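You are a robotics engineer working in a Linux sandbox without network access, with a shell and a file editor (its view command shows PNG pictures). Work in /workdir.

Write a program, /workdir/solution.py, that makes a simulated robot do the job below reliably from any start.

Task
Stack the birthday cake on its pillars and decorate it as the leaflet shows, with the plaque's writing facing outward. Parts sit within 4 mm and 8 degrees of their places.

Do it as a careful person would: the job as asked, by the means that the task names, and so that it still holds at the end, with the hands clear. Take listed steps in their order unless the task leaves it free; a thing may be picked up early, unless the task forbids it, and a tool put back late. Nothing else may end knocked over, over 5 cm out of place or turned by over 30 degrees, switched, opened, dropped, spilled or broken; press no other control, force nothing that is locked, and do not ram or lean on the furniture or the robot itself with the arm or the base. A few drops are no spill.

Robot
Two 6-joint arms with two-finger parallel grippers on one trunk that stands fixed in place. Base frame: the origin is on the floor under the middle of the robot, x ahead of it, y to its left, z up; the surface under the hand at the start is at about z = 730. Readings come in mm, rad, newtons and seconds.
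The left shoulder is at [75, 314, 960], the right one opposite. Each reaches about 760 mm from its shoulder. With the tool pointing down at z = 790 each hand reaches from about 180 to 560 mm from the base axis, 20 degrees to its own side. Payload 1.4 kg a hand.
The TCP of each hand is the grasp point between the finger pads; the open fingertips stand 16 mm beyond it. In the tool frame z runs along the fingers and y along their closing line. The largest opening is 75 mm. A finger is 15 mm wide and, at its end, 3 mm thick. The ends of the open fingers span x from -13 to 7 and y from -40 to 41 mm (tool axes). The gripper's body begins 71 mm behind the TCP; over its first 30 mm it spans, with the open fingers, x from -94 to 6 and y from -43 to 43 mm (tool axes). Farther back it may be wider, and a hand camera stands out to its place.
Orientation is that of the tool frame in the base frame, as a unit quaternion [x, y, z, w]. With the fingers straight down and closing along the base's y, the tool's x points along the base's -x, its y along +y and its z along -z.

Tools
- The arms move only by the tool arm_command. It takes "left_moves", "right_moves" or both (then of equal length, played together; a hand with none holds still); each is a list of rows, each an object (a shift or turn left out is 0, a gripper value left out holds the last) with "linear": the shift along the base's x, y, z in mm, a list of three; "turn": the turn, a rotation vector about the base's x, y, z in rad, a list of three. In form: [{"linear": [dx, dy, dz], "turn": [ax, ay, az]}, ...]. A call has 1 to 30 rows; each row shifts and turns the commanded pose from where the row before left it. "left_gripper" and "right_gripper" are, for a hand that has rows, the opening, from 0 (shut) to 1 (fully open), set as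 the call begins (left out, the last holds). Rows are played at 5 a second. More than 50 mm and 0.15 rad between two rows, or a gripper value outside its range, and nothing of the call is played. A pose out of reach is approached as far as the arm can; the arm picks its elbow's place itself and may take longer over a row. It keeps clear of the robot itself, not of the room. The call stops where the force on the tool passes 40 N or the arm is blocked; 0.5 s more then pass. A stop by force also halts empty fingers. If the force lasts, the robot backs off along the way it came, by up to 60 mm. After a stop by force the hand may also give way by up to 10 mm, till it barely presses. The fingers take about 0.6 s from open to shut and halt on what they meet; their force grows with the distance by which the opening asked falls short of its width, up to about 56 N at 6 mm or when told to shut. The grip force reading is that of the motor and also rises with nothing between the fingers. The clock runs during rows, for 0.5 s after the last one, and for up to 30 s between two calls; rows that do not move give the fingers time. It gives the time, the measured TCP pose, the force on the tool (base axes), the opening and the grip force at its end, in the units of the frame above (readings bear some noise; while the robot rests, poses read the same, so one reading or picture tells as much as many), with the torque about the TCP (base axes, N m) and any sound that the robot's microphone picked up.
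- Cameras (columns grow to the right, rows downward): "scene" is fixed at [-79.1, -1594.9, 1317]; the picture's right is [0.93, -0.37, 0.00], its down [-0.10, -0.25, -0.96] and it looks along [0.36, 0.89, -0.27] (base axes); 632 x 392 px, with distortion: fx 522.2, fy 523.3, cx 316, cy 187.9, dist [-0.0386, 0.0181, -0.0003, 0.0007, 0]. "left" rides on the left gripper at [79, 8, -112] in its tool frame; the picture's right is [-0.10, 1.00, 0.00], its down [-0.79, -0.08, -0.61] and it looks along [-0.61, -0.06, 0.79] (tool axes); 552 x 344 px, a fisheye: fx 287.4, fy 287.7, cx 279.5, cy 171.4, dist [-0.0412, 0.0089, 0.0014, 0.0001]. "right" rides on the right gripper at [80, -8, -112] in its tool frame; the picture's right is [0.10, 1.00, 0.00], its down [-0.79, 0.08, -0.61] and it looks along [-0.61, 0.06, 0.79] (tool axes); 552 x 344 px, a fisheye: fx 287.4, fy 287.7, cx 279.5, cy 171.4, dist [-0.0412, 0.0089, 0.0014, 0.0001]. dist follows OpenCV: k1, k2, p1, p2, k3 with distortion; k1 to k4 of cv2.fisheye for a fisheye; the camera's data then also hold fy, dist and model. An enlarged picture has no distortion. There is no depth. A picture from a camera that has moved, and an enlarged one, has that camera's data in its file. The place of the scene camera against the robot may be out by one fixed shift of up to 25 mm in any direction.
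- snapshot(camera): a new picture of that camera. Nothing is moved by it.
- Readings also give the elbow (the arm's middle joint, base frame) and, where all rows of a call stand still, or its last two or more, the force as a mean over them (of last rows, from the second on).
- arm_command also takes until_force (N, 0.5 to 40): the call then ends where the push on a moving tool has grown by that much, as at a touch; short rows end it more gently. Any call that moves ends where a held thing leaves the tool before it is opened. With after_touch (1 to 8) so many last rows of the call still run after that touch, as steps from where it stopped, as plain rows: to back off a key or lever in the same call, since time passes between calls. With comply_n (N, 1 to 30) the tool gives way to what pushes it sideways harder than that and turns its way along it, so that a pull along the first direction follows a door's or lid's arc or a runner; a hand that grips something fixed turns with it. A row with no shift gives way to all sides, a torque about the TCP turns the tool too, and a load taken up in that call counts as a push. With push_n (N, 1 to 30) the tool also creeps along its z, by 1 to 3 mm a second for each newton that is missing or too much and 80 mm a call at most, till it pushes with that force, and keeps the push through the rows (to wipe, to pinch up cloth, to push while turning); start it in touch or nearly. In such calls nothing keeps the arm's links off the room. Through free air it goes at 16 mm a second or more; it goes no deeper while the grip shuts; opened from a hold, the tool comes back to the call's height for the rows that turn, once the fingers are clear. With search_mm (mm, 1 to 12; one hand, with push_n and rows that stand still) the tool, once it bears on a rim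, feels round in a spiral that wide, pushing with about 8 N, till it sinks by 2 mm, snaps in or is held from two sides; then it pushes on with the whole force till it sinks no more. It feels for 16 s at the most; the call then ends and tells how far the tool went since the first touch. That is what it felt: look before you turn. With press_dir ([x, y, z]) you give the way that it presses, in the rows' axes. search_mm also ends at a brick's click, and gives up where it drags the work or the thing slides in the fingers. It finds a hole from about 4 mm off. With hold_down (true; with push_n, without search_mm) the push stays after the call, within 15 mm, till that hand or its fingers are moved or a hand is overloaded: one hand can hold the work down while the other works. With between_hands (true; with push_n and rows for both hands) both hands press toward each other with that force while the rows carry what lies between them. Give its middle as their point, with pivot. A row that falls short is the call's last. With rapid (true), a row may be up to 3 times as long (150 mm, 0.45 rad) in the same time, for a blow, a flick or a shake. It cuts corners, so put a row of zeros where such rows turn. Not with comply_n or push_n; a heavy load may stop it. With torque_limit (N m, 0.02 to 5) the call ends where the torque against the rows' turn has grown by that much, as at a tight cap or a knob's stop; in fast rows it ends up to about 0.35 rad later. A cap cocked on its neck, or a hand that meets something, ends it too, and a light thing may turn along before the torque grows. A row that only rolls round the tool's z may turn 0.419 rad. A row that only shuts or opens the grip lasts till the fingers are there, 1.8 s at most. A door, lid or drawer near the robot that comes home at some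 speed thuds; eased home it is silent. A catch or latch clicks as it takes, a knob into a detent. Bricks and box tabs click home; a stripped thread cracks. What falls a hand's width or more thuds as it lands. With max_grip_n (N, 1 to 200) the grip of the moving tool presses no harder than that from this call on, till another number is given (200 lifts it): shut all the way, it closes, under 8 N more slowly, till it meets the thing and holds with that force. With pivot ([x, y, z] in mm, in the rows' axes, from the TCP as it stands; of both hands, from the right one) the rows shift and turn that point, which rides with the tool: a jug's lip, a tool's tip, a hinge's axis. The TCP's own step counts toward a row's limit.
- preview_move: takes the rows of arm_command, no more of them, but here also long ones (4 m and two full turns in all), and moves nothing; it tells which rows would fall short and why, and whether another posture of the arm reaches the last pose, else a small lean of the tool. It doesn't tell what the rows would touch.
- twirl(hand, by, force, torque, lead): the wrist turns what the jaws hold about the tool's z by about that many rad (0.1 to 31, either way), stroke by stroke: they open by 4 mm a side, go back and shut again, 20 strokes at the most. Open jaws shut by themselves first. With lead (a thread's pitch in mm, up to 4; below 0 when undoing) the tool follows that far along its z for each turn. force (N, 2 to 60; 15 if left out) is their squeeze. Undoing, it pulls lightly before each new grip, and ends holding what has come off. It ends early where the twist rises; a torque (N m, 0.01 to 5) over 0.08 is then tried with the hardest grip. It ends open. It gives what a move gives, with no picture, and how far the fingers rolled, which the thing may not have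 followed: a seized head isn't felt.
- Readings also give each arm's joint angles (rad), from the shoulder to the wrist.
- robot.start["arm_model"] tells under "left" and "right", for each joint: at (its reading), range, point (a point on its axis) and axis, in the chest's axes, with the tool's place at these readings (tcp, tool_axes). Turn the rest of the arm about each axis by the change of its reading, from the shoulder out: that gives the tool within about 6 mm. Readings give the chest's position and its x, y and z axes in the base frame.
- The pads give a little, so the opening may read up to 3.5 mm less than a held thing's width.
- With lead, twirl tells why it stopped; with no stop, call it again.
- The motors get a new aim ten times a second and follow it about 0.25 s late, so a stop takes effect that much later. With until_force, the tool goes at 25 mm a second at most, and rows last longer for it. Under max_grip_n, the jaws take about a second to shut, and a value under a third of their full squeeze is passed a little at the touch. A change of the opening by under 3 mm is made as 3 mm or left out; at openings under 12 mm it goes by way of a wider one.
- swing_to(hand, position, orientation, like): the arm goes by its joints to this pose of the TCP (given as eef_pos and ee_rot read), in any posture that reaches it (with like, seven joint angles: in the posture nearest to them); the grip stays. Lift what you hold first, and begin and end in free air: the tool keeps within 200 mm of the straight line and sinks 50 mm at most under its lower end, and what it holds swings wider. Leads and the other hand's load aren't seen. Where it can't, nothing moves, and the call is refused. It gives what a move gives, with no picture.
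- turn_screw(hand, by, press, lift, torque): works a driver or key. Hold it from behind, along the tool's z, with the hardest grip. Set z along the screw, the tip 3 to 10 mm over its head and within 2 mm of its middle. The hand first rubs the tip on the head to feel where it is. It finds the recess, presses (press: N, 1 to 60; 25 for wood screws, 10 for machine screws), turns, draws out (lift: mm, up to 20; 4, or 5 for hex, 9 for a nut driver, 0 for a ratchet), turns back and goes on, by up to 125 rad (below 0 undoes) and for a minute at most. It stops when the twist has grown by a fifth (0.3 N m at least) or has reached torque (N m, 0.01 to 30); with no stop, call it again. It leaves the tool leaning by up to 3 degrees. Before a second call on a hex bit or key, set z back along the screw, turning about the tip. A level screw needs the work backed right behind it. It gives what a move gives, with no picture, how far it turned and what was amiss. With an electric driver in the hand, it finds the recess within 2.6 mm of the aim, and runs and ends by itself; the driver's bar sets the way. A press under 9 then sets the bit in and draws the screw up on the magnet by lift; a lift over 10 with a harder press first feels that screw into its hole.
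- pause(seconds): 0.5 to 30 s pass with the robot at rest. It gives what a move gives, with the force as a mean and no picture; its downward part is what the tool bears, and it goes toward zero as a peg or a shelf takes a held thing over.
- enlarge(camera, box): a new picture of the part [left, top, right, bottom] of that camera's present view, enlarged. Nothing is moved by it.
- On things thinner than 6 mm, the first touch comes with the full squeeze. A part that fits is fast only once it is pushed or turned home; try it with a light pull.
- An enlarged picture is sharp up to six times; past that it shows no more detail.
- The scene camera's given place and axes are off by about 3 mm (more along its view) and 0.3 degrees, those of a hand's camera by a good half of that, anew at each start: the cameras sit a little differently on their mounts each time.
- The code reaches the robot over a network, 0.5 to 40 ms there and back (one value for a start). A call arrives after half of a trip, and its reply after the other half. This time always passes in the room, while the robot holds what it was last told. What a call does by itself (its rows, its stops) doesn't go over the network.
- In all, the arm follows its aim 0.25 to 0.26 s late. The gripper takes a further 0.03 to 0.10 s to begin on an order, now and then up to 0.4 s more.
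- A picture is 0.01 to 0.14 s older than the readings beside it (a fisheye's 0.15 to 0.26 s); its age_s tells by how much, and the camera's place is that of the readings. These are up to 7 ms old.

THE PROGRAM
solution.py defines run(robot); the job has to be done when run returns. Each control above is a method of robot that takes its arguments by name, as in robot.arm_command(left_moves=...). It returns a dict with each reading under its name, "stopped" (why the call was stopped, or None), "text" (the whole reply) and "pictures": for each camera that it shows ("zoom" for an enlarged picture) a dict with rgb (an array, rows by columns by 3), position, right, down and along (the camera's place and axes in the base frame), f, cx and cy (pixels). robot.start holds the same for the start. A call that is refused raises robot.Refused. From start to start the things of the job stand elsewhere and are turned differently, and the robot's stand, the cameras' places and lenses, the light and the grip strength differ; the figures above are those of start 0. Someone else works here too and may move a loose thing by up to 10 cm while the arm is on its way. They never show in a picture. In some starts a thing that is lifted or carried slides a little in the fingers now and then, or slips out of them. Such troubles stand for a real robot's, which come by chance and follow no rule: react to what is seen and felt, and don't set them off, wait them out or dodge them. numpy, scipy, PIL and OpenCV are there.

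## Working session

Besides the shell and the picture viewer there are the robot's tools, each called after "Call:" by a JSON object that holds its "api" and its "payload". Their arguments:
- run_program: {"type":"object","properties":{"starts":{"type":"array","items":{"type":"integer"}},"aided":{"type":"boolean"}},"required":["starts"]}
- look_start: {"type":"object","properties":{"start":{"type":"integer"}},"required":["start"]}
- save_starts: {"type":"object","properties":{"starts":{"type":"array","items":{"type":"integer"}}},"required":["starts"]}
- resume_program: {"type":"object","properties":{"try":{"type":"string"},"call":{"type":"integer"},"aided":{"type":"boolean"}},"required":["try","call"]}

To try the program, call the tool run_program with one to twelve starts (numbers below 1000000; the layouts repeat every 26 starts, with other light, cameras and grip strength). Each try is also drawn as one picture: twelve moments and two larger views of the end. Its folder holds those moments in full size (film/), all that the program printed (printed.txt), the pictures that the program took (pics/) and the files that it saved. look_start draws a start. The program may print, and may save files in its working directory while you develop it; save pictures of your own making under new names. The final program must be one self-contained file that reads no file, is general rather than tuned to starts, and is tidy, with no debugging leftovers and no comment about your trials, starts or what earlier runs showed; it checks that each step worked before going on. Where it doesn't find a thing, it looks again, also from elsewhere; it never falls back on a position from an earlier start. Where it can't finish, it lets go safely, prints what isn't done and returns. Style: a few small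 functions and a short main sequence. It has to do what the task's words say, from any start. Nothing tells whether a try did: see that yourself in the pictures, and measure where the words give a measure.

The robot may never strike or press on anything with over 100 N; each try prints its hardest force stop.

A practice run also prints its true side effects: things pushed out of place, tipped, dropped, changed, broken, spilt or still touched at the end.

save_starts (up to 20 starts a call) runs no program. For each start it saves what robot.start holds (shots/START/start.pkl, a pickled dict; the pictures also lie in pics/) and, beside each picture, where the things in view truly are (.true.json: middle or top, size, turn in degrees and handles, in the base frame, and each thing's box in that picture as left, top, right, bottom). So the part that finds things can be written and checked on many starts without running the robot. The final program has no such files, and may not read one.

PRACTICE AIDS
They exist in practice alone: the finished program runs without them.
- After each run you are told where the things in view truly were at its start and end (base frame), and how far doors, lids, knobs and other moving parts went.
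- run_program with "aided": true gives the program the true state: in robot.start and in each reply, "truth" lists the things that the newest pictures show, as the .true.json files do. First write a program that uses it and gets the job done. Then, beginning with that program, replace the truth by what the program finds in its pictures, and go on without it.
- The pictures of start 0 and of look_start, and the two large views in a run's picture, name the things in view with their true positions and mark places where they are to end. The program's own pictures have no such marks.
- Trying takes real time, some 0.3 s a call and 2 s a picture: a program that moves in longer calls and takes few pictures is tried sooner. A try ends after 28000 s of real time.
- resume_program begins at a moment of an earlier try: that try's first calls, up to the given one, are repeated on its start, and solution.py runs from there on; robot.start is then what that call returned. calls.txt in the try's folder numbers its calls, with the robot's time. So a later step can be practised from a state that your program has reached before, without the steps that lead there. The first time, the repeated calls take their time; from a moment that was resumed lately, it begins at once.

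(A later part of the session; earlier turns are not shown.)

```bash
cd /workdir; cat src/3_vision.py src/4_models.py
```

```text
# ---------------------------------------------------------------- vision

# Weights on log red, green and blue that make a colour stand out, and the contrast to expect of it.
COLOURS = {"pink": ((1, -2, 1), 0.8), "yellow": ((0, 1, -1), 0.7), "blue": ((-1, 0, 1), 0.8),
           "white": ((-1.075, -0.06, 0.985), 0.2), "dark": ((-0.5, -0.4, -0.1), 0.4), "light": ((0.5, 0.4, 0.1), 0.25)}


class View:
    """A picture from a hand camera, whole or enlarged round a point; valid while that arm rests."""

    def __init__(self, arm, point=None, half=None):
        self.arm = arm
        arm.belief.loosen(arm.drift, [0.0008] * 6)
        if point is None:
            self.take(arm.robot.snapshot(camera=arm.side)["pictures"][arm.side])
        else:
            self.take(arm.robot.start["pictures"][arm.side], arm.zero)
            size = np.clip(half * self.f[0] / norm(point - self.pose()[:3, 3]), 35, 150)
            centre = np.clip(self.project(point), size, np.array(self.log.shape[1::-1]) - size)
            corners = [int(v) for v in (*(centre - size), *(centre + size))]
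            self.take(arm.robot.enlarge(camera=arm.side, box=corners)["pictures"]["zoom"])

    def take(self, picture, q=None):
        self.log = np.log(cv2.GaussianBlur(picture["rgb"].astype(np.float32), (0, 0), 0.8) + 8)
        self.f = np.array([picture["f"], picture.get("fy", picture["f"])])
        self.c, self.dist = np.array([picture["cx"], picture["cy"]]), picture.get("dist")
        axes = Rotation.from_matrix(np.array([picture[k] for k in ("right", "down", "along")]).T).as_matrix()
        self.on_tool = inv(self.arm.fk(self.arm.q if q is None else q)) @ frame(picture["position"], axes)

    def pose(self):
        return self.arm.camera.pose() @ self.on_tool

    def project(self, X, pose=None):
        X = apply(inv(self.pose() if pose is None else pose), X)
        if self.dist is None:
            return X[..., :2] / np.maximum(X[..., 2:], 1) * self.f + self.c
        r = norm(X[..., :2], axis=-1, keepdims=True) + 1e-9
        angle = np.arctan2(r, X[..., 2:])
        return X[..., :2] / r * angle * np.polyval([*self.dist[::-1], 1], angle ** 2) * self.f + self.c

    def channel(self, colour):
        weights, contrast = COLOURS[colour]
        return self.log @ np.float32(weights) / contrast

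    def inside(self, uv):
        framed = np.all((uv > 3) & (uv < np.array(self.log.shape[1::-1]) - 4), -1)
        return framed if self.dist is None else framed & (norm(uv - self.c, axis=-1) < 285)

    def spots(self, colour, radius):
        """How much each pixel looks like the middle of a spot of that colour and size."""
        image = cv2.GaussianBlur(self.channel(colour), (0, 0), 0.35 * radius)
        ring = [cv2.warpAffine(image, np.c_[np.eye(2), polar(1.8 * radius + 1, angle)[:2]], image.shape[::-1],
                               borderMode=cv2.BORDER_REPLICATE) for angle in range(0, 360, 30)]
        spots = image - np.sort(ring, axis=0)[-3 if colour == "dark" else -5]
        for thing in self.arm.body[:2]:
            for solid in thing.solids:
                uv = self.project(apply(thing.pose(), solid.points))
                cv2.fillConvexPoly(spots, cv2.convexHull(np.int32(np.clip(uv, -9999, 9999))), 0)
        return spots


def hidden(eye, X, things, owners=None, margin=1.0):
    """Which of the points X do the things hide from the eye? No point is hidden by its owner."""
    result = np.zeros(len(X), bool)
    rays = (X - eye) / norm(X - eye, axis=1)[:, None]
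    for thing in things:
        back = inv(thing.pose())
        for solid in (s for s in thing.solids if s.planes is not None):
            near = norm(np.cross(rays, apply(thing.pose(), solid.centre) - eye), axis=1) < solid.radius + margin
            if owners is not None:
                near &= owners != id(solid) + id(thing)
            if near.any():
                result[near] |= solid.hides(apply(back, eye), apply(back, X[near]), margin)
    return result


def outlines(view, things, obstacles):
    """Points on the visible outlines of the things: (thing, solid, local points, normals in the picture)."""
    found, pose = [], view.pose()
    for thing in things:
        T = thing.pose()
        for solid in (s for s in thing.solids if s.colour):
            uv = view.project(apply(T, solid.points), pose)
            if not view.inside(uv).any() or apply(inv(pose) @ T, solid.points)[:, 2].min() < 10:
                continue
            hull = cv2.convexHull(np.float32(uv), returnPoints=False).ravel()
            sides = np.roll(uv[hull], -1, 0) - uv[hull]
            ends = np.r_[0, np.cumsum(norm(sides, axis=1) + 1e-9)]
            along = np.linspace(0, ends[-1], int(np.clip(ends[-1] / 5, 10, 70)), endpoint=False)
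            k = np.searchsorted(ends, along, "right") - 1
            share = ((along - ends[k]) / np.diff(ends)[k])[:, None]
            points = (1 - share) * solid.points[hull[k]] + share * solid.points[np.roll(hull, -1)[k]]
            normals = sides[k] @ [[0, -1], [1, 0]] / np.diff(ends)[k, None]
            found.append((thing, solid, points, normals))
    if not found:
        return []
    X = np.concatenate([apply(thing.pose(), points) for thing, _, points, _ in found])
    owners = np.concatenate([[id(solid) + id(thing)] * len(points) for thing, solid, points, _ in found])
    seen = view.inside(view.project(X)) & ~hidden(pose[:3, 3], X, obstacles, owners)
    seen = np.split(seen, np.cumsum([len(item[2]) for item in found]))
    return [(t, s, p[keep], n[keep]) for (t, s, p, n), keep in zip(found, seen) if keep.sum() > 2]


def sensitivity(view, thing, X, normals):
    """How the states move the points' pixels along the normals; also their pixels and pixels per mm."""
    pose = view.pose()
    uv, *moved = view.project(X + np.r_[np.zeros((1, 3)), np.eye(3)][:, None] * 0.01, pose)
    g = ((moved - uv) * normals).sum(-1).T / 0.01
    return np.c_[g, np.cross(X, g)] @ (thing.twists() - view.arm.camera.twists()), uv, norm(g, axis=1)


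def find_edges(image, uv, normals, reach, span):
    """Along each normal, the offset at which the image falls most, and by how much it falls."""
    steps = np.linspace(-1, 1, 31)
    offsets = steps * reach[:, None]
    before, after = (ndimage.map_coordinates(
        image, (uv[:, None] + (offsets + side * span[:, None])[..., None] * normals[:, None]).transpose(2, 0, 1)[::-1],
        order=1, mode="nearest") for side in (-1, 1))
    fall, rows = before - after, np.arange(len(uv))
    peaks = (fall[:, 1:-1] >= fall[:, :-2]) & (fall[:, 1:-1] >= fall[:, 2:])
    k = (np.clip(fall[:, 1:-1], 0, 0.8) * peaks * (1 - 0.7 * steps[1:-1] ** 2)).argmax(1) + 1
    a, b, c = fall[rows, k - 1], fall[rows, k], fall[rows, k + 1]
    fine = np.clip(0.5 * (a - c) / np.minimum(a - 2 * b + c, -1e-6), -0.5, 0.5)
    return offsets[rows, k] + fine * reach / 15, b * peaks[rows, k - 1]


def track(view, things, obstacles, prior, widest=7.0):
    """Fit the belief to the outlines in a picture. Returns the share of each thing's outline that fits."""
    belief = view.arm.belief
    P, images = belief.P, {colour: view.channel(colour) for colour in COLOURS}
    for number, narrowing in enumerate([1, 0.7, 0.45, 0.3, 0.15, 0, 0]):
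        if number % 2 == 0:
            samples = outlines(view, things, obstacles)
        rows, fits = [], {}
        for thing, solid, points, normals in samples:
            H, uv, scale = sensitivity(view, thing, apply(thing.pose(), points), normals)
            sigma = np.hypot(solid.sigma * scale, 0.3)
            doubt = np.minimum(3 * np.sqrt(np.abs((H @ P * H).sum(1))), widest * scale)
            reach = narrowing * doubt + 3 * sigma + 1
            offset, fall = find_edges(images[solid.colour], uv, normals, reach, np.maximum(1.2, reach / 12))
            trust = np.clip(4 * fall - 0.5, 0, 1) / (1 + (2.5 * offset / reach) ** 2) ** (1 + (narrowing < 0.4))
            rows.append((H, offset, trust / sigma ** 2 * min(1, 8 / len(uv))))
            fits.setdefault(thing, []).extend((fall > 0.2) & (np.abs(offset) < 2 * sigma + 0.3))
        if rows:
            belief.update(prior, *(np.concatenate(column) for column in zip(*rows)))
    return {thing: np.mean(fit) for thing, fit in fits.items() if len(fit) > 12}


def match(view, things, obstacles, prior, span=18):
    """Fit the belief coarsely by sliding the things' outlines over the picture as a whole."""
    samples, pose = outlines(view, things, obstacles), view.pose()
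    grid = np.arange(-span, span + 1, 1.5)
    shifts, score, slopes = box(grid, grid, [-10, -5, 0, 5, 10]) @ pose[:3, :3].T, 0, {}
    if not samples:
        return
    X = [apply(thing.pose(), points) for thing, _, points, _ in samples]
    blur = 1.2 * view.f[0] / np.median(norm(np.concatenate(X) - pose[:3, 3], axis=1))
    for colour in {solid.colour for _, solid, _, _ in samples}:
        slopes[colour] = np.stack(np.gradient(cv2.GaussianBlur(view.channel(colour), (0, 0), blur))[::-1], -1) * 2.5 * blur
    for (_, solid, _, normals), points in zip(samples, X):
        some = slice(0, None, len(points) // 12 + 1)
        uv = view.project(points[some] + shifts[:, None], pose)
        u, v = np.int32(np.clip(uv + 0.5, 0, np.array(view.log.shape[1::-1]) - 1)).transpose(2, 0, 1)
        score += (np.clip(-(slopes[solid.colour][v, u] * normals[some]).sum(-1), -0.1, 0.4) * view.inside(uv)).sum(1)
    shift = shifts[np.argmax(score * (1 - 0.2 * norm(shifts, axis=1) / span))]
    aims = [view.project(points.mean(0) + shift, pose) for points in X]
    for _ in range(3):
        rows = []
        for (thing, _, points, _), aim in zip(samples, aims):
            H, uv, scale = sensitivity(view, thing, apply(thing.pose(), [points.mean(0)] * 2), np.eye(2))
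            rows.append((H, aim - uv[0], 1 / len(aims) / scale ** 2))
        view.arm.belief.update(prior, *(np.concatenate(column) for column in zip(*rows)))


def landmarks(view, group):
    """The group's marks in a picture: (thing, its point, map of likely middles, pixels per mm)."""
    found, maps = [], {}
    for thing in group:
        for point, colour, radius in thing.marks:
            scale = view.f[0] / norm(apply(thing.pose(), point) - view.pose()[:3, 3])
            key = colour, 1.25 ** round(np.log(np.clip(radius * scale, 2, 50)) / np.log(1.25))
            if key not in maps:
                maps[key] = view.spots(*key)
            found.append((thing, point, maps[key], scale))
    return found


def search(view, marks, middle, span, swing):
    """Try the marks at all shifts and turns about the middle; yields the likeliest motions."""
    grid = np.arange(-span, span + 1, 5.0)
    shifts, turns = box(grid, grid, [0]), [rot(UP * angle) for angle in np.arange(-swing, swing + 0.01, 0.07)]
    score = 0
    for thing, point, spots, scale in marks:
        spots = ndimage.maximum_filter(np.clip(spots, 0, 0.5), int(8 * scale) | 1)
        spots = cv2.GaussianBlur(spots, (0, 0), 2.5 * scale)
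        X = middle + np.array([R @ (apply(thing.pose(), point) - middle) for R in turns])
        uv = view.project(X[:, None] + shifts)
        score += view.inside(uv) * ndimage.map_coordinates(spots, uv.transpose(2, 0, 1)[::-1], order=1)
    for _ in range(5):
        turn, shift = np.unravel_index(score.argmax(), score.shape)
        yield frame(middle + shifts[shift], turns[turn]) @ frame(-middle)
        score[max(turn - 3, 0):turn + 4, norm(shifts - shifts[shift], axis=1) < 15] = 0


def align(view, marks, prior, motion):
    """Fit the belief coarsely to the marks, first seeking them where the motion takes them.

    Returns the share of the marks that were met.
    """
    marks = [mark for mark in marks if view.inside(view.project(apply(motion @ mark[0].pose(), mark[1])))]
    for reach in (10, 8, 5, 4):
        met = []
        for thing, point, spots, scale in marks:
            guess, size = view.project(apply(motion @ thing.pose(), point)), int(reach * scale) + 2
            if view.inside(guess):
                patch = cv2.getRectSubPix(spots, (2 * size + 1,) * 2, guess)
                offset = np.array(np.unravel_index(patch.argmax(), patch.shape))[::-1] - size
                if patch.max() > 0.1 and norm(offset) < size - 0.5:
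                    met.append((thing, point, guess + offset, 1 / (0.5 + 4 * scale ** 2 + 0.1 * offset @ offset)))
        for _ in range(3 if met else 0):
            rows = []
            for thing, point, spot, weight in met:
                H, uv, _ = sensitivity(view, thing, apply(thing.pose(), [point, point]), np.eye(2))
                rows.append((H, spot - uv[0], np.full(2, weight)))
            view.arm.belief.update(prior, *(np.concatenate(column) for column in zip(*rows)))
        motion = np.eye(4)
    return len(met) / max(len(marks), 4)


# ---------------------------------------------------------------- the things
# A tier's frame lies in the middle of its top; a part's frame is where it meets the surface that it stands in.

TABLE = 730.0
PILLAR_SEATS = [polar(50, angle) for angle in (0, 120, -120)]
ROSE_SEATS = {"pink": [polar(94, angle) for angle in (-60, 60, -140, 140)],
              "yellow": [polar(94, angle) for angle in (-20, 20, -100, 100)]}
PLAQUE_SEAT = polar(92, 180)
CANDLE_SEATS = [polar(42, angle) for angle in (-60, 0, -120, 60, 180, 120)]
TRAY = (["pink rose", "yellow rose"] * 2 + ["yellow rose", "pink rose", "yellow rose", "pink rose", "crown"]
        + ["candle"] * 6)
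LOST, NUDGED, SEATED = [70, 70, 0.4, 0, 0, 0.3], [1, 1, 0, 0, 0, 0.006], [0.3, 0.3, 0.2, 0.008, 0.008, 0.01]
PILLAR_HEIGHT, PLATE_TOP, PLATE_BOTTOM = 63.0, -55.5, -59.0


def holes(seats, bore, rim):
    """Outlines and marks of chamfered holes in the icing."""
    return ([Solid(lathe([(z, radius)], seat), colour, 0.25) for seat in seats
             for z, radius, colour in ((0, rim, "white"), (-1, bore, "dark"))], [(seat, "dark", rim - 0.5) for seat in seats])


def large_tier():
    roses, pillars = holes(ROSE_SEATS["pink"] + ROSE_SEATS["yellow"], 3.5, 4.7), holes(PILLAR_SEATS, 5.6, 7.5)
    body = [Solid(lathe([(0, 111), (-2, 116), (-7, 118), (-55, 118)]), "white", 1.0),
            Solid(lathe([(-55, 119), (-78, 123)])), Solid(lathe([(-78, 140), (-90, 140)])),
            Solid(box([-3.5, 3.5], [-20.75, 20.75], [0]) + PLAQUE_SEAT, "dark", 0.25)]
    return body + roses[0] + pillars[0], roses[1] + pillars[1]


def small_tier():
    candles, centre = holes(CANDLE_SEATS, 2.8, 4.0), holes([np.zeros(3)], 3.5, 4.7)
    body = [Solid(lathe([(0, 56.6), (-2, 61), (-6, 62.6), (-35, 62.6)]), "white", 1.0),
            Solid(lathe([(-35, 63), (-51, 63)]), "pink", 0.6), Solid(lathe([(-51, 67), (PLATE_TOP, 67)])), Solid(lathe([(PLATE_TOP, 84), (PLATE_BOTTOM, 84)]), "white", 0.5),
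            *(Solid(lathe([(-74, 3), (-71, 6), (PLATE_BOTTOM, 6)], seat), "white") for seat in PILLAR_SEATS)]
    return body + candles[0] + centre[0], candles[1] + centre[1]


def pin(length, radius):
    return Solid(lathe([(-length, 0.4 * radius), (0.8 * radius - length, radius), (0, radius)]), "white", 0.25)


def pillar():
    profiles = [(0, 12.5), (4, 12.5), (5, 11.5)], [(5, 10.5), (47, 10.5)], [(47, 12.5), (61.5, 12.5), (63, 11)]
    socket = Solid(lathe([(PILLAR_HEIGHT, 7)]), "dark")
    return ([pin(42, 5), *(Solid(lathe(profile), "white") for profile in profiles), socket],
            [(UP * PILLAR_HEIGHT, "dark", 5.5), (UP * 58, "white", 13), (UP * 5, "white", 13)])


def plaque():
    corners = [np.r_[x, (polar(6, angle)[:2] + [20, 11]) * [sy, sz] + [0, 17]]
               for x in (-2.5, 2.5) for sy in (-1, 1) for sz in (-1, 1) for angle in range(0, 91, 30)]
    return [Solid(box([-2.5, 2.5], [-19.5, 19.5], [-12, 0]), "dark"), Solid(corners, "dark")], []


def rose(colour):
    head = lathe([(0, 8), (3, 13), (9, 16.5), (16, 16.5), (21, 9)])
    return [pin(23, 3), Solid(head, colour, 0.9), Solid(lathe([(21.5, 3.2)]), "light", 0.2)], [(UP * 12, colour, 14)]


def crown():
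    return ([pin(23, 3), Solid(lathe([(0, 14), (22, 14)]), "yellow"), Solid(lathe([(22, 14), (32, 15.5)]))],
            [(UP * 14, "yellow", 14)])


def candle():
    return ([pin(19, 2.3), Solid(lathe([(0, 7.5), (9, 7.5)]), "blue"), Solid(lathe([(9, 4), (50, 4), (55, 0.8)]), "blue"),
             Solid(lathe([(55, 0.6), (60, 0.6)]))], [(UP * 5, "blue", 6)])


# How each part is held: grip height, opening, width between the pads, squeeze, length of its pin, hand pitches.
Hold = collections.namedtuple("Hold", "height opening width force pin pitches")
HOLDS = {"pillar": Hold(47, 45, 24.2, 25, 42, (25, 30, 20, 35, 40, 45, 50, 55)),
         "plaque": Hold(26, 72, 50.4, 15, 12, (25, 20, 30, 35, 40, 45)),
         "pink rose": Hold(17, 48, 30, 15, 23, (25, 20, 30, 15, 35)),
         "yellow rose": Hold(17, 48, 30, 15, 23, (25, 20, 30, 15, 35)),
         "crown": Hold(19, 46, 27.8, 15, 23, (30, 35, 25, 40, 45, 20)),
         "candle": Hold(30, 24, 6.4, 25, 19, (30, 35, 25, 40, 45, 20))}
```

```bash
cd /workdir; cat src/5_world.py src/6_parts.py src/7_slide.py
```

```text
# ---------------------------------------------------------------- the bench

class Bench:
    """Both arms and all things, at first with only a rough idea of where these stand."""

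    def __init__(self, robot):
        self.belief = Belief()
        self.left, self.right = Arm(robot, "left", self.belief), Arm(robot, "right", self.belief)
        self.things, self.found = [], set()
        furniture = [box([150, 1200], [-900, 700], [TABLE, 690]), box([-150, 150], [-440, 440], [820, 900])]
        self.room = self.add("room", ([Solid(piece) for piece in furniture], []), None, (0, 0, 0), [0] * 6)
        self.cake = self.add("large tier", large_tier(), None, (610, -10, TABLE + 90), LOST)
        self.stand = self.add("stand", ([Solid(lathe([(0, 63), (-55, 63)]))], []), None, (520, -270, TABLE + 55), LOST)
        self.tier = self.add("small tier", small_tier(), self.stand, -PLATE_BOTTOM * UP, SEATED)
        self.block = self.add("block", ([Solid(box([-57, 57], [-58, 58], [0, -49]))], []), None, (480, -450, TABLE + 49), LOST)
        self.pillars = [self.add("pillar", pillar(), self.block, (x, y, 0), SEATED) for x, y in ((-28, -30), (28, 30), (28, -30))]
        self.plaque = self.add("plaque", plaque(), self.block, (-28, 30, 2), SEATED)
        self.tray = self.add("tray", ([Solid(box([-76, 76], [-130, 130], [0, -31.5]))], []), None, (510, 290, TABLE + 31.5), LOST)
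        models = {"pink rose": rose("pink"), "yellow rose": rose("yellow"), "crown": crown(), "candle": candle()}
        for k, name in enumerate(TRAY):
            self.add(name, models[name], self.tray, (50.7 * (k // 5 - 1), 52 * (2 - k % 5), 0), SEATED)
        self.found.add(self.room)

    def add(self, name, model, parent, place, sigma):
        self.things.append(Thing(self.belief, name, *model).put(parent, frame(place), sigma))
        return self.things[-1]

    def group(self, root):
        """The thing and all that stands on it."""
        return [root] + [member for thing in self.things if thing.parent is root for member in self.group(thing)]

    def standing(self, *but):
        return [thing for root in self.found for thing in self.group(root) if thing not in but]

    def obstacles(self):
        return self.standing() + [thing for arm in (self.left, self.right) for thing in arm.body + self.group(arm)[1:]]


class Clearance:
    """Tells how far a hand, with its arm and its load, would be from the things round it."""

    def __init__(self, bench, arm, width=None, but=(), load=()):
        other = bench.left if arm is bench.right else bench.right
        self.things = bench.standing(*but) + other.body + [other.camera] + bench.group(other)[1:]
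        self.arm, self.around = arm, [(s, t.pose()) for t in self.things for s in t.solids if s.planes is not None]
        self.centres = np.array([apply(T, solid.centre) for solid, T in self.around])
        self.radii = np.array([solid.radius for solid, _ in self.around])
        half = (arm.width if width is None else width) / 2
        self.hand = [(s, frame([0, y, 0])) for t, y in zip(arm.body + [arm.camera], (half, -half, 0, 0)) for s in t.solids]
        self.hand += [(s, inv(arm.pose()) @ t.pose()) for t in load for s in t.solids if s.planes is not None]

    def at(self, q, most=30.0):
        T, joints, _ = self.arm.chain(q + self.arm.error())
        links, gap = np.r_[np.linspace(joints[4], joints[3], 3), np.linspace(joints[3], joints[2], 6)[1:]], most
        for solid, pose in ((solid, T @ on_tool) for solid, on_tool in self.hand):
            for k in np.flatnonzero(norm(self.centres - apply(pose, solid.centre), axis=1) < self.radii + solid.radius + gap):
                other, relative = self.around[k][0], inv(self.around[k][1]) @ pose
                gap = min(gap, other.distance(apply(relative, solid.points)).min(),
                          solid.distance(apply(inv(relative), other.points)).min())
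        for k in np.flatnonzero(norm(self.centres - links[:, None], axis=2).min(0) < self.radii + 45 + gap):
            gap = min(gap, self.around[k][0].distance(apply(inv(self.around[k][1]), links)).min() - 45)
        return gap

    def along(self, path, most=30.0):
        return -np.inf if path is None else min(self.at(q, most) for q in path)


def travel(bench, arm, goal):
    """Take the hand to the goal by the lowest arch that is clear of everything."""
    room, start = Clearance(bench, arm, load=bench.group(arm)[1:]), arm.pose()
    ends = [arm.q, arm.posture(goal)]
    if ends[1] is None:
        raise Trouble(f"the {arm.side} arm cannot reach")
    wanted, best = min(22.0, room.along(ends) - 1), (-np.inf, None)
    for height in [0, *np.arange(min(start[2, 3], goal[2, 3]) + 25, 1150, 25)]:
        poses = [raised(T, height - T[2, 3]) for T in (start, goal) if height > T[2, 3] + 5] + [goal]
        path = arm.line(poses, 25)
        if path is not None:
            middle = [q for q in path if min(norm(arm.fk(q)[:2, 3] - arm.fk(end)[:2, 3]) for end in ends) > 20]
            gap = min(room.along(path) + 22 - wanted, room.along(middle) if middle else 30)
            best = max(best, (gap, poses), key=lambda item: item[0])
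            if gap >= 22:
                break
    if best[0] < 8:
        raise Trouble(f"no clear way for the {arm.side} arm")
    arm.move(*best[1])


def park(bench, arm):
    side = 1 if arm is bench.left else -1
    travel(bench, arm, frame([270, 430 * side, 990], pointing(30 * side, 5)))


def look(bench, arm, things, point=None, half=None):
    """Take a picture and fit the belief to these things in it. Returns how well each one fits."""
    return track(View(arm, point, half), things, bench.obstacles(), bench.belief.save())


def viewpoint(point, azimuth, pitch, distance, lean=22):
    """The tool pose from which the hand's camera sees the point in the free half of its picture."""
    R = pointing(azimuth, pitch)
    return frame(point - R @ (distance * rot([0, -np.radians(lean), 0])[:, 2] + [79, 0, -112]), R)


def recognise(bench, view, root, swing):
    """Seek a thing, with all that stands on it, anywhere near its believed place in the picture."""
    group, prior = bench.group(root), bench.belief.save()
    marks = landmarks(view, group)
    for motion in search(view, marks, root.pose()[:3, 3], 150, swing):
        if align(view, marks, prior, motion) > 0.6:
            fits = track(view, group, set(bench.obstacles() + group), prior)
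            if fits and np.mean(list(fits.values())) > 0.45:
                return True
        bench.belief.restore(prior)
    return False


def confirm(bench, view, root):
    """Fit a thing, with all that stands on it, if it is within two centimetres of its believed place."""
    group, obstacles, prior = bench.group(root), bench.obstacles(), bench.belief.save()
    match(view, group, obstacles, prior)
    fits = track(view, group, obstacles, prior)
    if fits and np.mean(list(fits.values())) > 0.45:
        return True
    bench.belief.restore(prior)
    return False


def find(bench, arm, root):
    """Find a thing afresh, looking from one place after another."""
    root.put(None, root.pose(), LOST)
    middle = root.pose()[:3, 3]
    for shift in ([0, 0, 0], [-90, 0, 0], [80, 0, 0], [0, 90, 0], [0, -90, 0]):
        point = middle + shift
        for pitch in (15, 25, 35):
            pose = viewpoint(point, arm.azimuth(point), pitch, 400)
            if arm.posture(pose) is not None:
                travel(bench, arm, pose)
                if recognise(bench, View(arm), root, 0.63 if root in (bench.tray, bench.block) else 0.42):
                    bench.found.add(root)
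                    return
                break
    raise Trouble(f"the {root.name} was not found")


# ---------------------------------------------------------------- placing parts

def root_of(thing):
    return root_of(thing.parent) if isinstance(thing.parent, Thing) else thing


def watch(bench, arm, root, point, half):
    """Look at a thing and what stands on it, and at the hand's load. Returns how well each fits."""
    for part in bench.group(arm)[1:]:
        bench.belief.loosen(part.index, [0.3, 0.1, 0.3, 0.004, 0.01, 0.004])
    return look(bench, arm, bench.group(root) + bench.group(arm)[1:], point, half)


def approach(bench, arm, thing, pose):
    """Go to pose(), a pose near the thing, and make sure that the thing still stands where it was."""
    root = root_of(thing)
    for _ in range(3):
        travel(bench, arm, pose())
        bench.belief.loosen(root.index, NUDGED)
        if confirm(bench, View(arm, thing.pose()[:3, 3], 110), root):
            return
        print('  LOST', root.name)  # dev
        find(bench, arm, root)
    raise Trouble(f"the {thing.name} is not to be seen")


def rate(arm, room, pose, rise, sight):
    """How good a tool pose is, from `rise` above it down to it: by its clearance, view and joint angles."""
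    q = arm.posture(raised(pose, rise))
    path = None if q is None else arm.line([pose], 25, q)
    if path is None:
        return -np.inf
    blind = hidden(apply(pose, [80, 0, -112]), sight[None], room.things, margin=3.0).sum()
    stretched = max(0, 1 - min(q[2], path[-1][2])) + max(0, q[3] - 1.25)
    twisted = abs(path[-1][5]) + 2 * abs(path[-1][4] - np.pi / 2)
    return room.along([q] + path, 12.0) - 3 * blind - 20 * stretched - twisted


def choose(bench, arm, part, place):
    """The hand's pitch and its azimuths for taking the part and for having it at the place."""
    hold = HOLDS[part.name]
    room, best = Clearance(bench, arm, hold.opening, but=[part]), (-np.inf,)
    for pitch in hold.pitches:
        ends = []
        for T in (part.pose(), place):
            point = T[:3, 3]
            azimuths = [bearing(T[:3, 0])] if part is bench.plaque else arm.azimuth(point) + np.arange(-75, 76, 15)
            ends.append(max((rate(arm, room, frame(point + UP * hold.height, pointing(azimuth, pitch)),
                                  hold.pin + 25, point + UP * 4), azimuth) for azimuth in azimuths))
        best = max(best, (min(ends[0][0], ends[1][0]), pitch, ends[0][1], ends[1][1]))
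        if best[0] > 9:
            break
    print('  choose', part.name, np.round(best, 1))  # dev
    if best[0] < -5:
        raise Trouble(f"no way to bring the {part.name} to its place")
    return best[1:]


def headroom(part):
    """How far the hand has to rise from its hold for the fingertips to clear the part."""
    return max(solid.points[:, 2].max() for solid in part.solids) - HOLDS[part.name].height + 22


def grasp(bench, arm, part, azimuth, pitch):
    """Shut the fingers on a standing part; from then on the part belongs to the hand."""
    hold, root = HOLDS[part.name], root_of(part)
    pose = lambda height: frame(apply(part.pose(), UP * hold.height) + UP * height, pointing(azimuth, pitch))
    arm.grip(hold.opening)
    approach(bench, arm, part, lambda: pose(headroom(part) + 20))
    arm.move(pose(headroom(part)), step=10)
    watch(bench, arm, root, pose(0)[:3, 3], 60)
    arm.settle(pose(headroom(part)), tries=1)
    arm.move(pose(4), step=8)
    watch(bench, arm, root, pose(0)[:3, 3], 50)
    arm.settle(pose(0), tries=4)
    print('  grasp err', difference(arm.pose(), pose(0))[:3], end='')  # dev
    arm.grip(0, hold.force)
    arm.grip(0, hold.force)
    print(' width', arm.width)  # dev
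    if abs(arm.width - hold.width) > 4:
        raise Trouble(f"the {part.name} is not in the fingers")
    on_tool = inv(arm.pose()) @ part.pose()
    on_tool[1, 3] -= apply(on_tool, UP * hold.height)[1]
    part.put(arm, on_tool, [0.7, 0.3, 0.7, 0.01, 0.02, 0.02])


def draw_out(arm, part):
    start, pin = arm.pose(), HOLDS[part.name].pin
    arm.move(raised(start, pin + 4), step=4, learn=False)
    arm.move(raised(start, pin + 25), step=12)


def set_in(bench, arm, part, support, seat, azimuth):
    """Bring the held part over its hole, line its pin up and lower it until it sits."""
    pin, root = HOLDS[part.name].pin, root_of(support)
    place = lambda: support.pose() @ frame(seat)
    tip = lambda: apply(part.local(), -UP * pin)
    miss = lambda: apply(inv(place()) @ part.pose(), -UP * pin)

    def pose(height, way=UP):
        """The tool pose that has the pin's tip so high over the hole."""
        T = place() @ inv(part.local())
        turn = 0 if part is bench.plaque else azimuth - bearing(np.cross(T[:3, 1], UP))
        return frame(way * height) @ place() @ frame(UP * pin, turned(turn)) @ inv(part.local())

    bench.belief.loosen(part.index, [1, 0.3, 1, 0.02, 0.05, 0.02])
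    approach(bench, arm, support, lambda: pose(25))
    for _ in range(5):
        slant = arm.slant(place()[:3, 3])
        arm.move(pose(9, slant), step=8)
        for _ in range(4):
            fits = watch(bench, arm, root, place()[:3, 3] + UP * 12, 45)
            before = miss()
            print('   hover', (before - slant * before[2])[:2], round(before[2], 1), round(fits.get(part, 0), 2), round(fits.get(support, 0), 2), end='')  # dev
            arm.settle(pose(np.clip(before[2], 4, 8), slant), tip())
            print(' ->', (miss() - slant * miss()[2])[:2], round(miss()[2], 1))  # dev
            if norm(miss() - before) < 2.5:
                break
        for depth in (3, 8):
            arm.nudge(pose(-depth, slant * [depth < 5, depth < 5, 1]), tip(), learn=False)
            print('   in', depth, miss())  # dev
        if miss()[2] < -4:
            break
    else:
        raise Trouble(f"the {part.name} does not find its hole")
    arm.haul(arm.pose(), pose(-pin), tip(), -2 * UP, step=4)
    print('   down', miss() + UP * pin, arm.load(tip()), end='')  # dev
    arm.haul(arm.pose(), pose(-pin), tip(), -8 * UP)
    print('   pushed', miss() + UP * pin, arm.load(tip()))  # dev


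def let_go(bench, arm, part, support, seat):
    """Open the fingers, lift the hand off and check that the part sits in its place."""
    arm.relax()
    arm.grip(HOLDS[part.name].opening)
    spin = bearing((inv(support.pose()) @ part.pose())[:3, 0]) * (part is not bench.plaque)
    part.put(support, frame(seat, turned(spin)), [0.3, 0.3, 1.5, 0.015, 0.015, 0.02])
    arm.move(raised(arm.pose(), headroom(part) + 8), step=8)
    fits = watch(bench, arm, root_of(support), apply(part.pose(), UP * 15), 60)
    print('  left', round(fits.get(part, 0), 2), bench.belief.x[part.index][:3], np.degrees(bench.belief.x[part.index][3:]))  # dev


def transfer(bench, arm, part, support, seat):
    pitch, taking, setting = choose(bench, arm, part, support.pose() @ frame(seat))
    grasp(bench, arm, part, taking, pitch)
    draw_out(arm, part)
    set_in(bench, arm, part, support, seat, setting)
    let_go(bench, arm, part, support, seat)


# ---------------------------------------------------------------- sliding things over the table

def dragged(pose, seat, shifts):
    """Where the large tier's middle ends, and how far it is turned, when the pillar in that seat makes the shifts."""
    handle, angle = apply(pose, seat)[:2] + shifts, np.full(len(shifts), np.radians(bearing(pose[:3, :3] @ seat)))
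    radius, friction_radius = norm(seat), 93
    for _ in range(10):
        sideways = np.cos(angle) * shifts[:, 1] - np.sin(angle) * shifts[:, 0]
        angle = angle + radius * sideways / 10 / (radius ** 2 + friction_radius ** 2)
    return handle - radius * np.c_[np.cos(angle), np.sin(angle)], (np.degrees(angle) - bearing(seat) + 180) % 360 - 180


def best_drag(cake, seat, goal, yaw):
    """The shift of a pillar that brings the large tier nearest to the goal and yaw: (miss, shift, new pose)."""
    shifts = box(np.arange(-250, 251, 5), np.arange(-120, 121, 5), [0])
    middles, yaws = dragged(cake.pose(), seat, shifts[:, :2])
    misses = norm(np.c_[(middles - goal) / [12, 12], (yaws - yaw) / 6], axis=1)
    k = misses.argmin()
    return misses[k], shifts[k], frame([*middles[k], cake.pose()[2, 3]], turned(yaws[k]))


def slide_cake(bench, goal, yaw, handles=3):
    """Slide the large tier toward the goal and yaw, by so many of its pillars in turn."""
    arm, cake = bench.right, bench.cake
    miss = lambda: norm([*(cake.pose()[:2, 3] - goal) / [12, 12], (bearing(cake.pose()[:3, 0]) - yaw) / 6])
    for _ in range(handles):
        if miss() < 1.3:
            return
        pillar = min((p for p in bench.pillars if p.parent is cake), key=lambda p: best_drag(cake, p.base[:3, 3], goal, yaw)[0])
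        seat, force = pillar.base[:3, 3], 7.0
        pitch, taking, _ = choose(bench, arm, pillar, best_drag(cake, seat, goal, yaw)[2] @ frame(seat))
        grasp(bench, arm, pillar, taking, pitch)
        start, peg = arm.pose(), apply(pillar.local(), np.zeros(3))
        for _ in range(8):
            shift = best_drag(cake, seat, goal, yaw)[1]
            if norm(shift) < 9:
                break
            before, way = pillar.pose()[:3, 3], shift / norm(shift)
            here = frame((before - apply(start, peg)) * [1, 1, 0]) @ start
            arm.haul(here, frame(way * min(norm(shift), 70)) @ here, peg, force * way - UP)
            moved = (pillar.pose()[:3, 3] - before) * [1, 1, 0]
            force = np.clip(arm.load(peg) @ way, 5, 11)
            (middle,), (angle,) = dragged(cake.pose(), seat, moved[None, :2])
            cake.put(None, frame([*middle, TABLE + 90], turned(angle)), [5, 5, 0.4, 0, 0, 0.1])
            seen = confirm(bench, View(arm, cake.pose()[:3, 3], 130), cake)
            print('   drag', shift, moved, arm.load(peg), np.round([*middle, angle]), seen, cake.pose()[:2, 3], round(bearing(cake.pose()[:3, 0])))  # dev
            if not seen:
                break
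        let_go(bench, arm, pillar, cake, seat)
```

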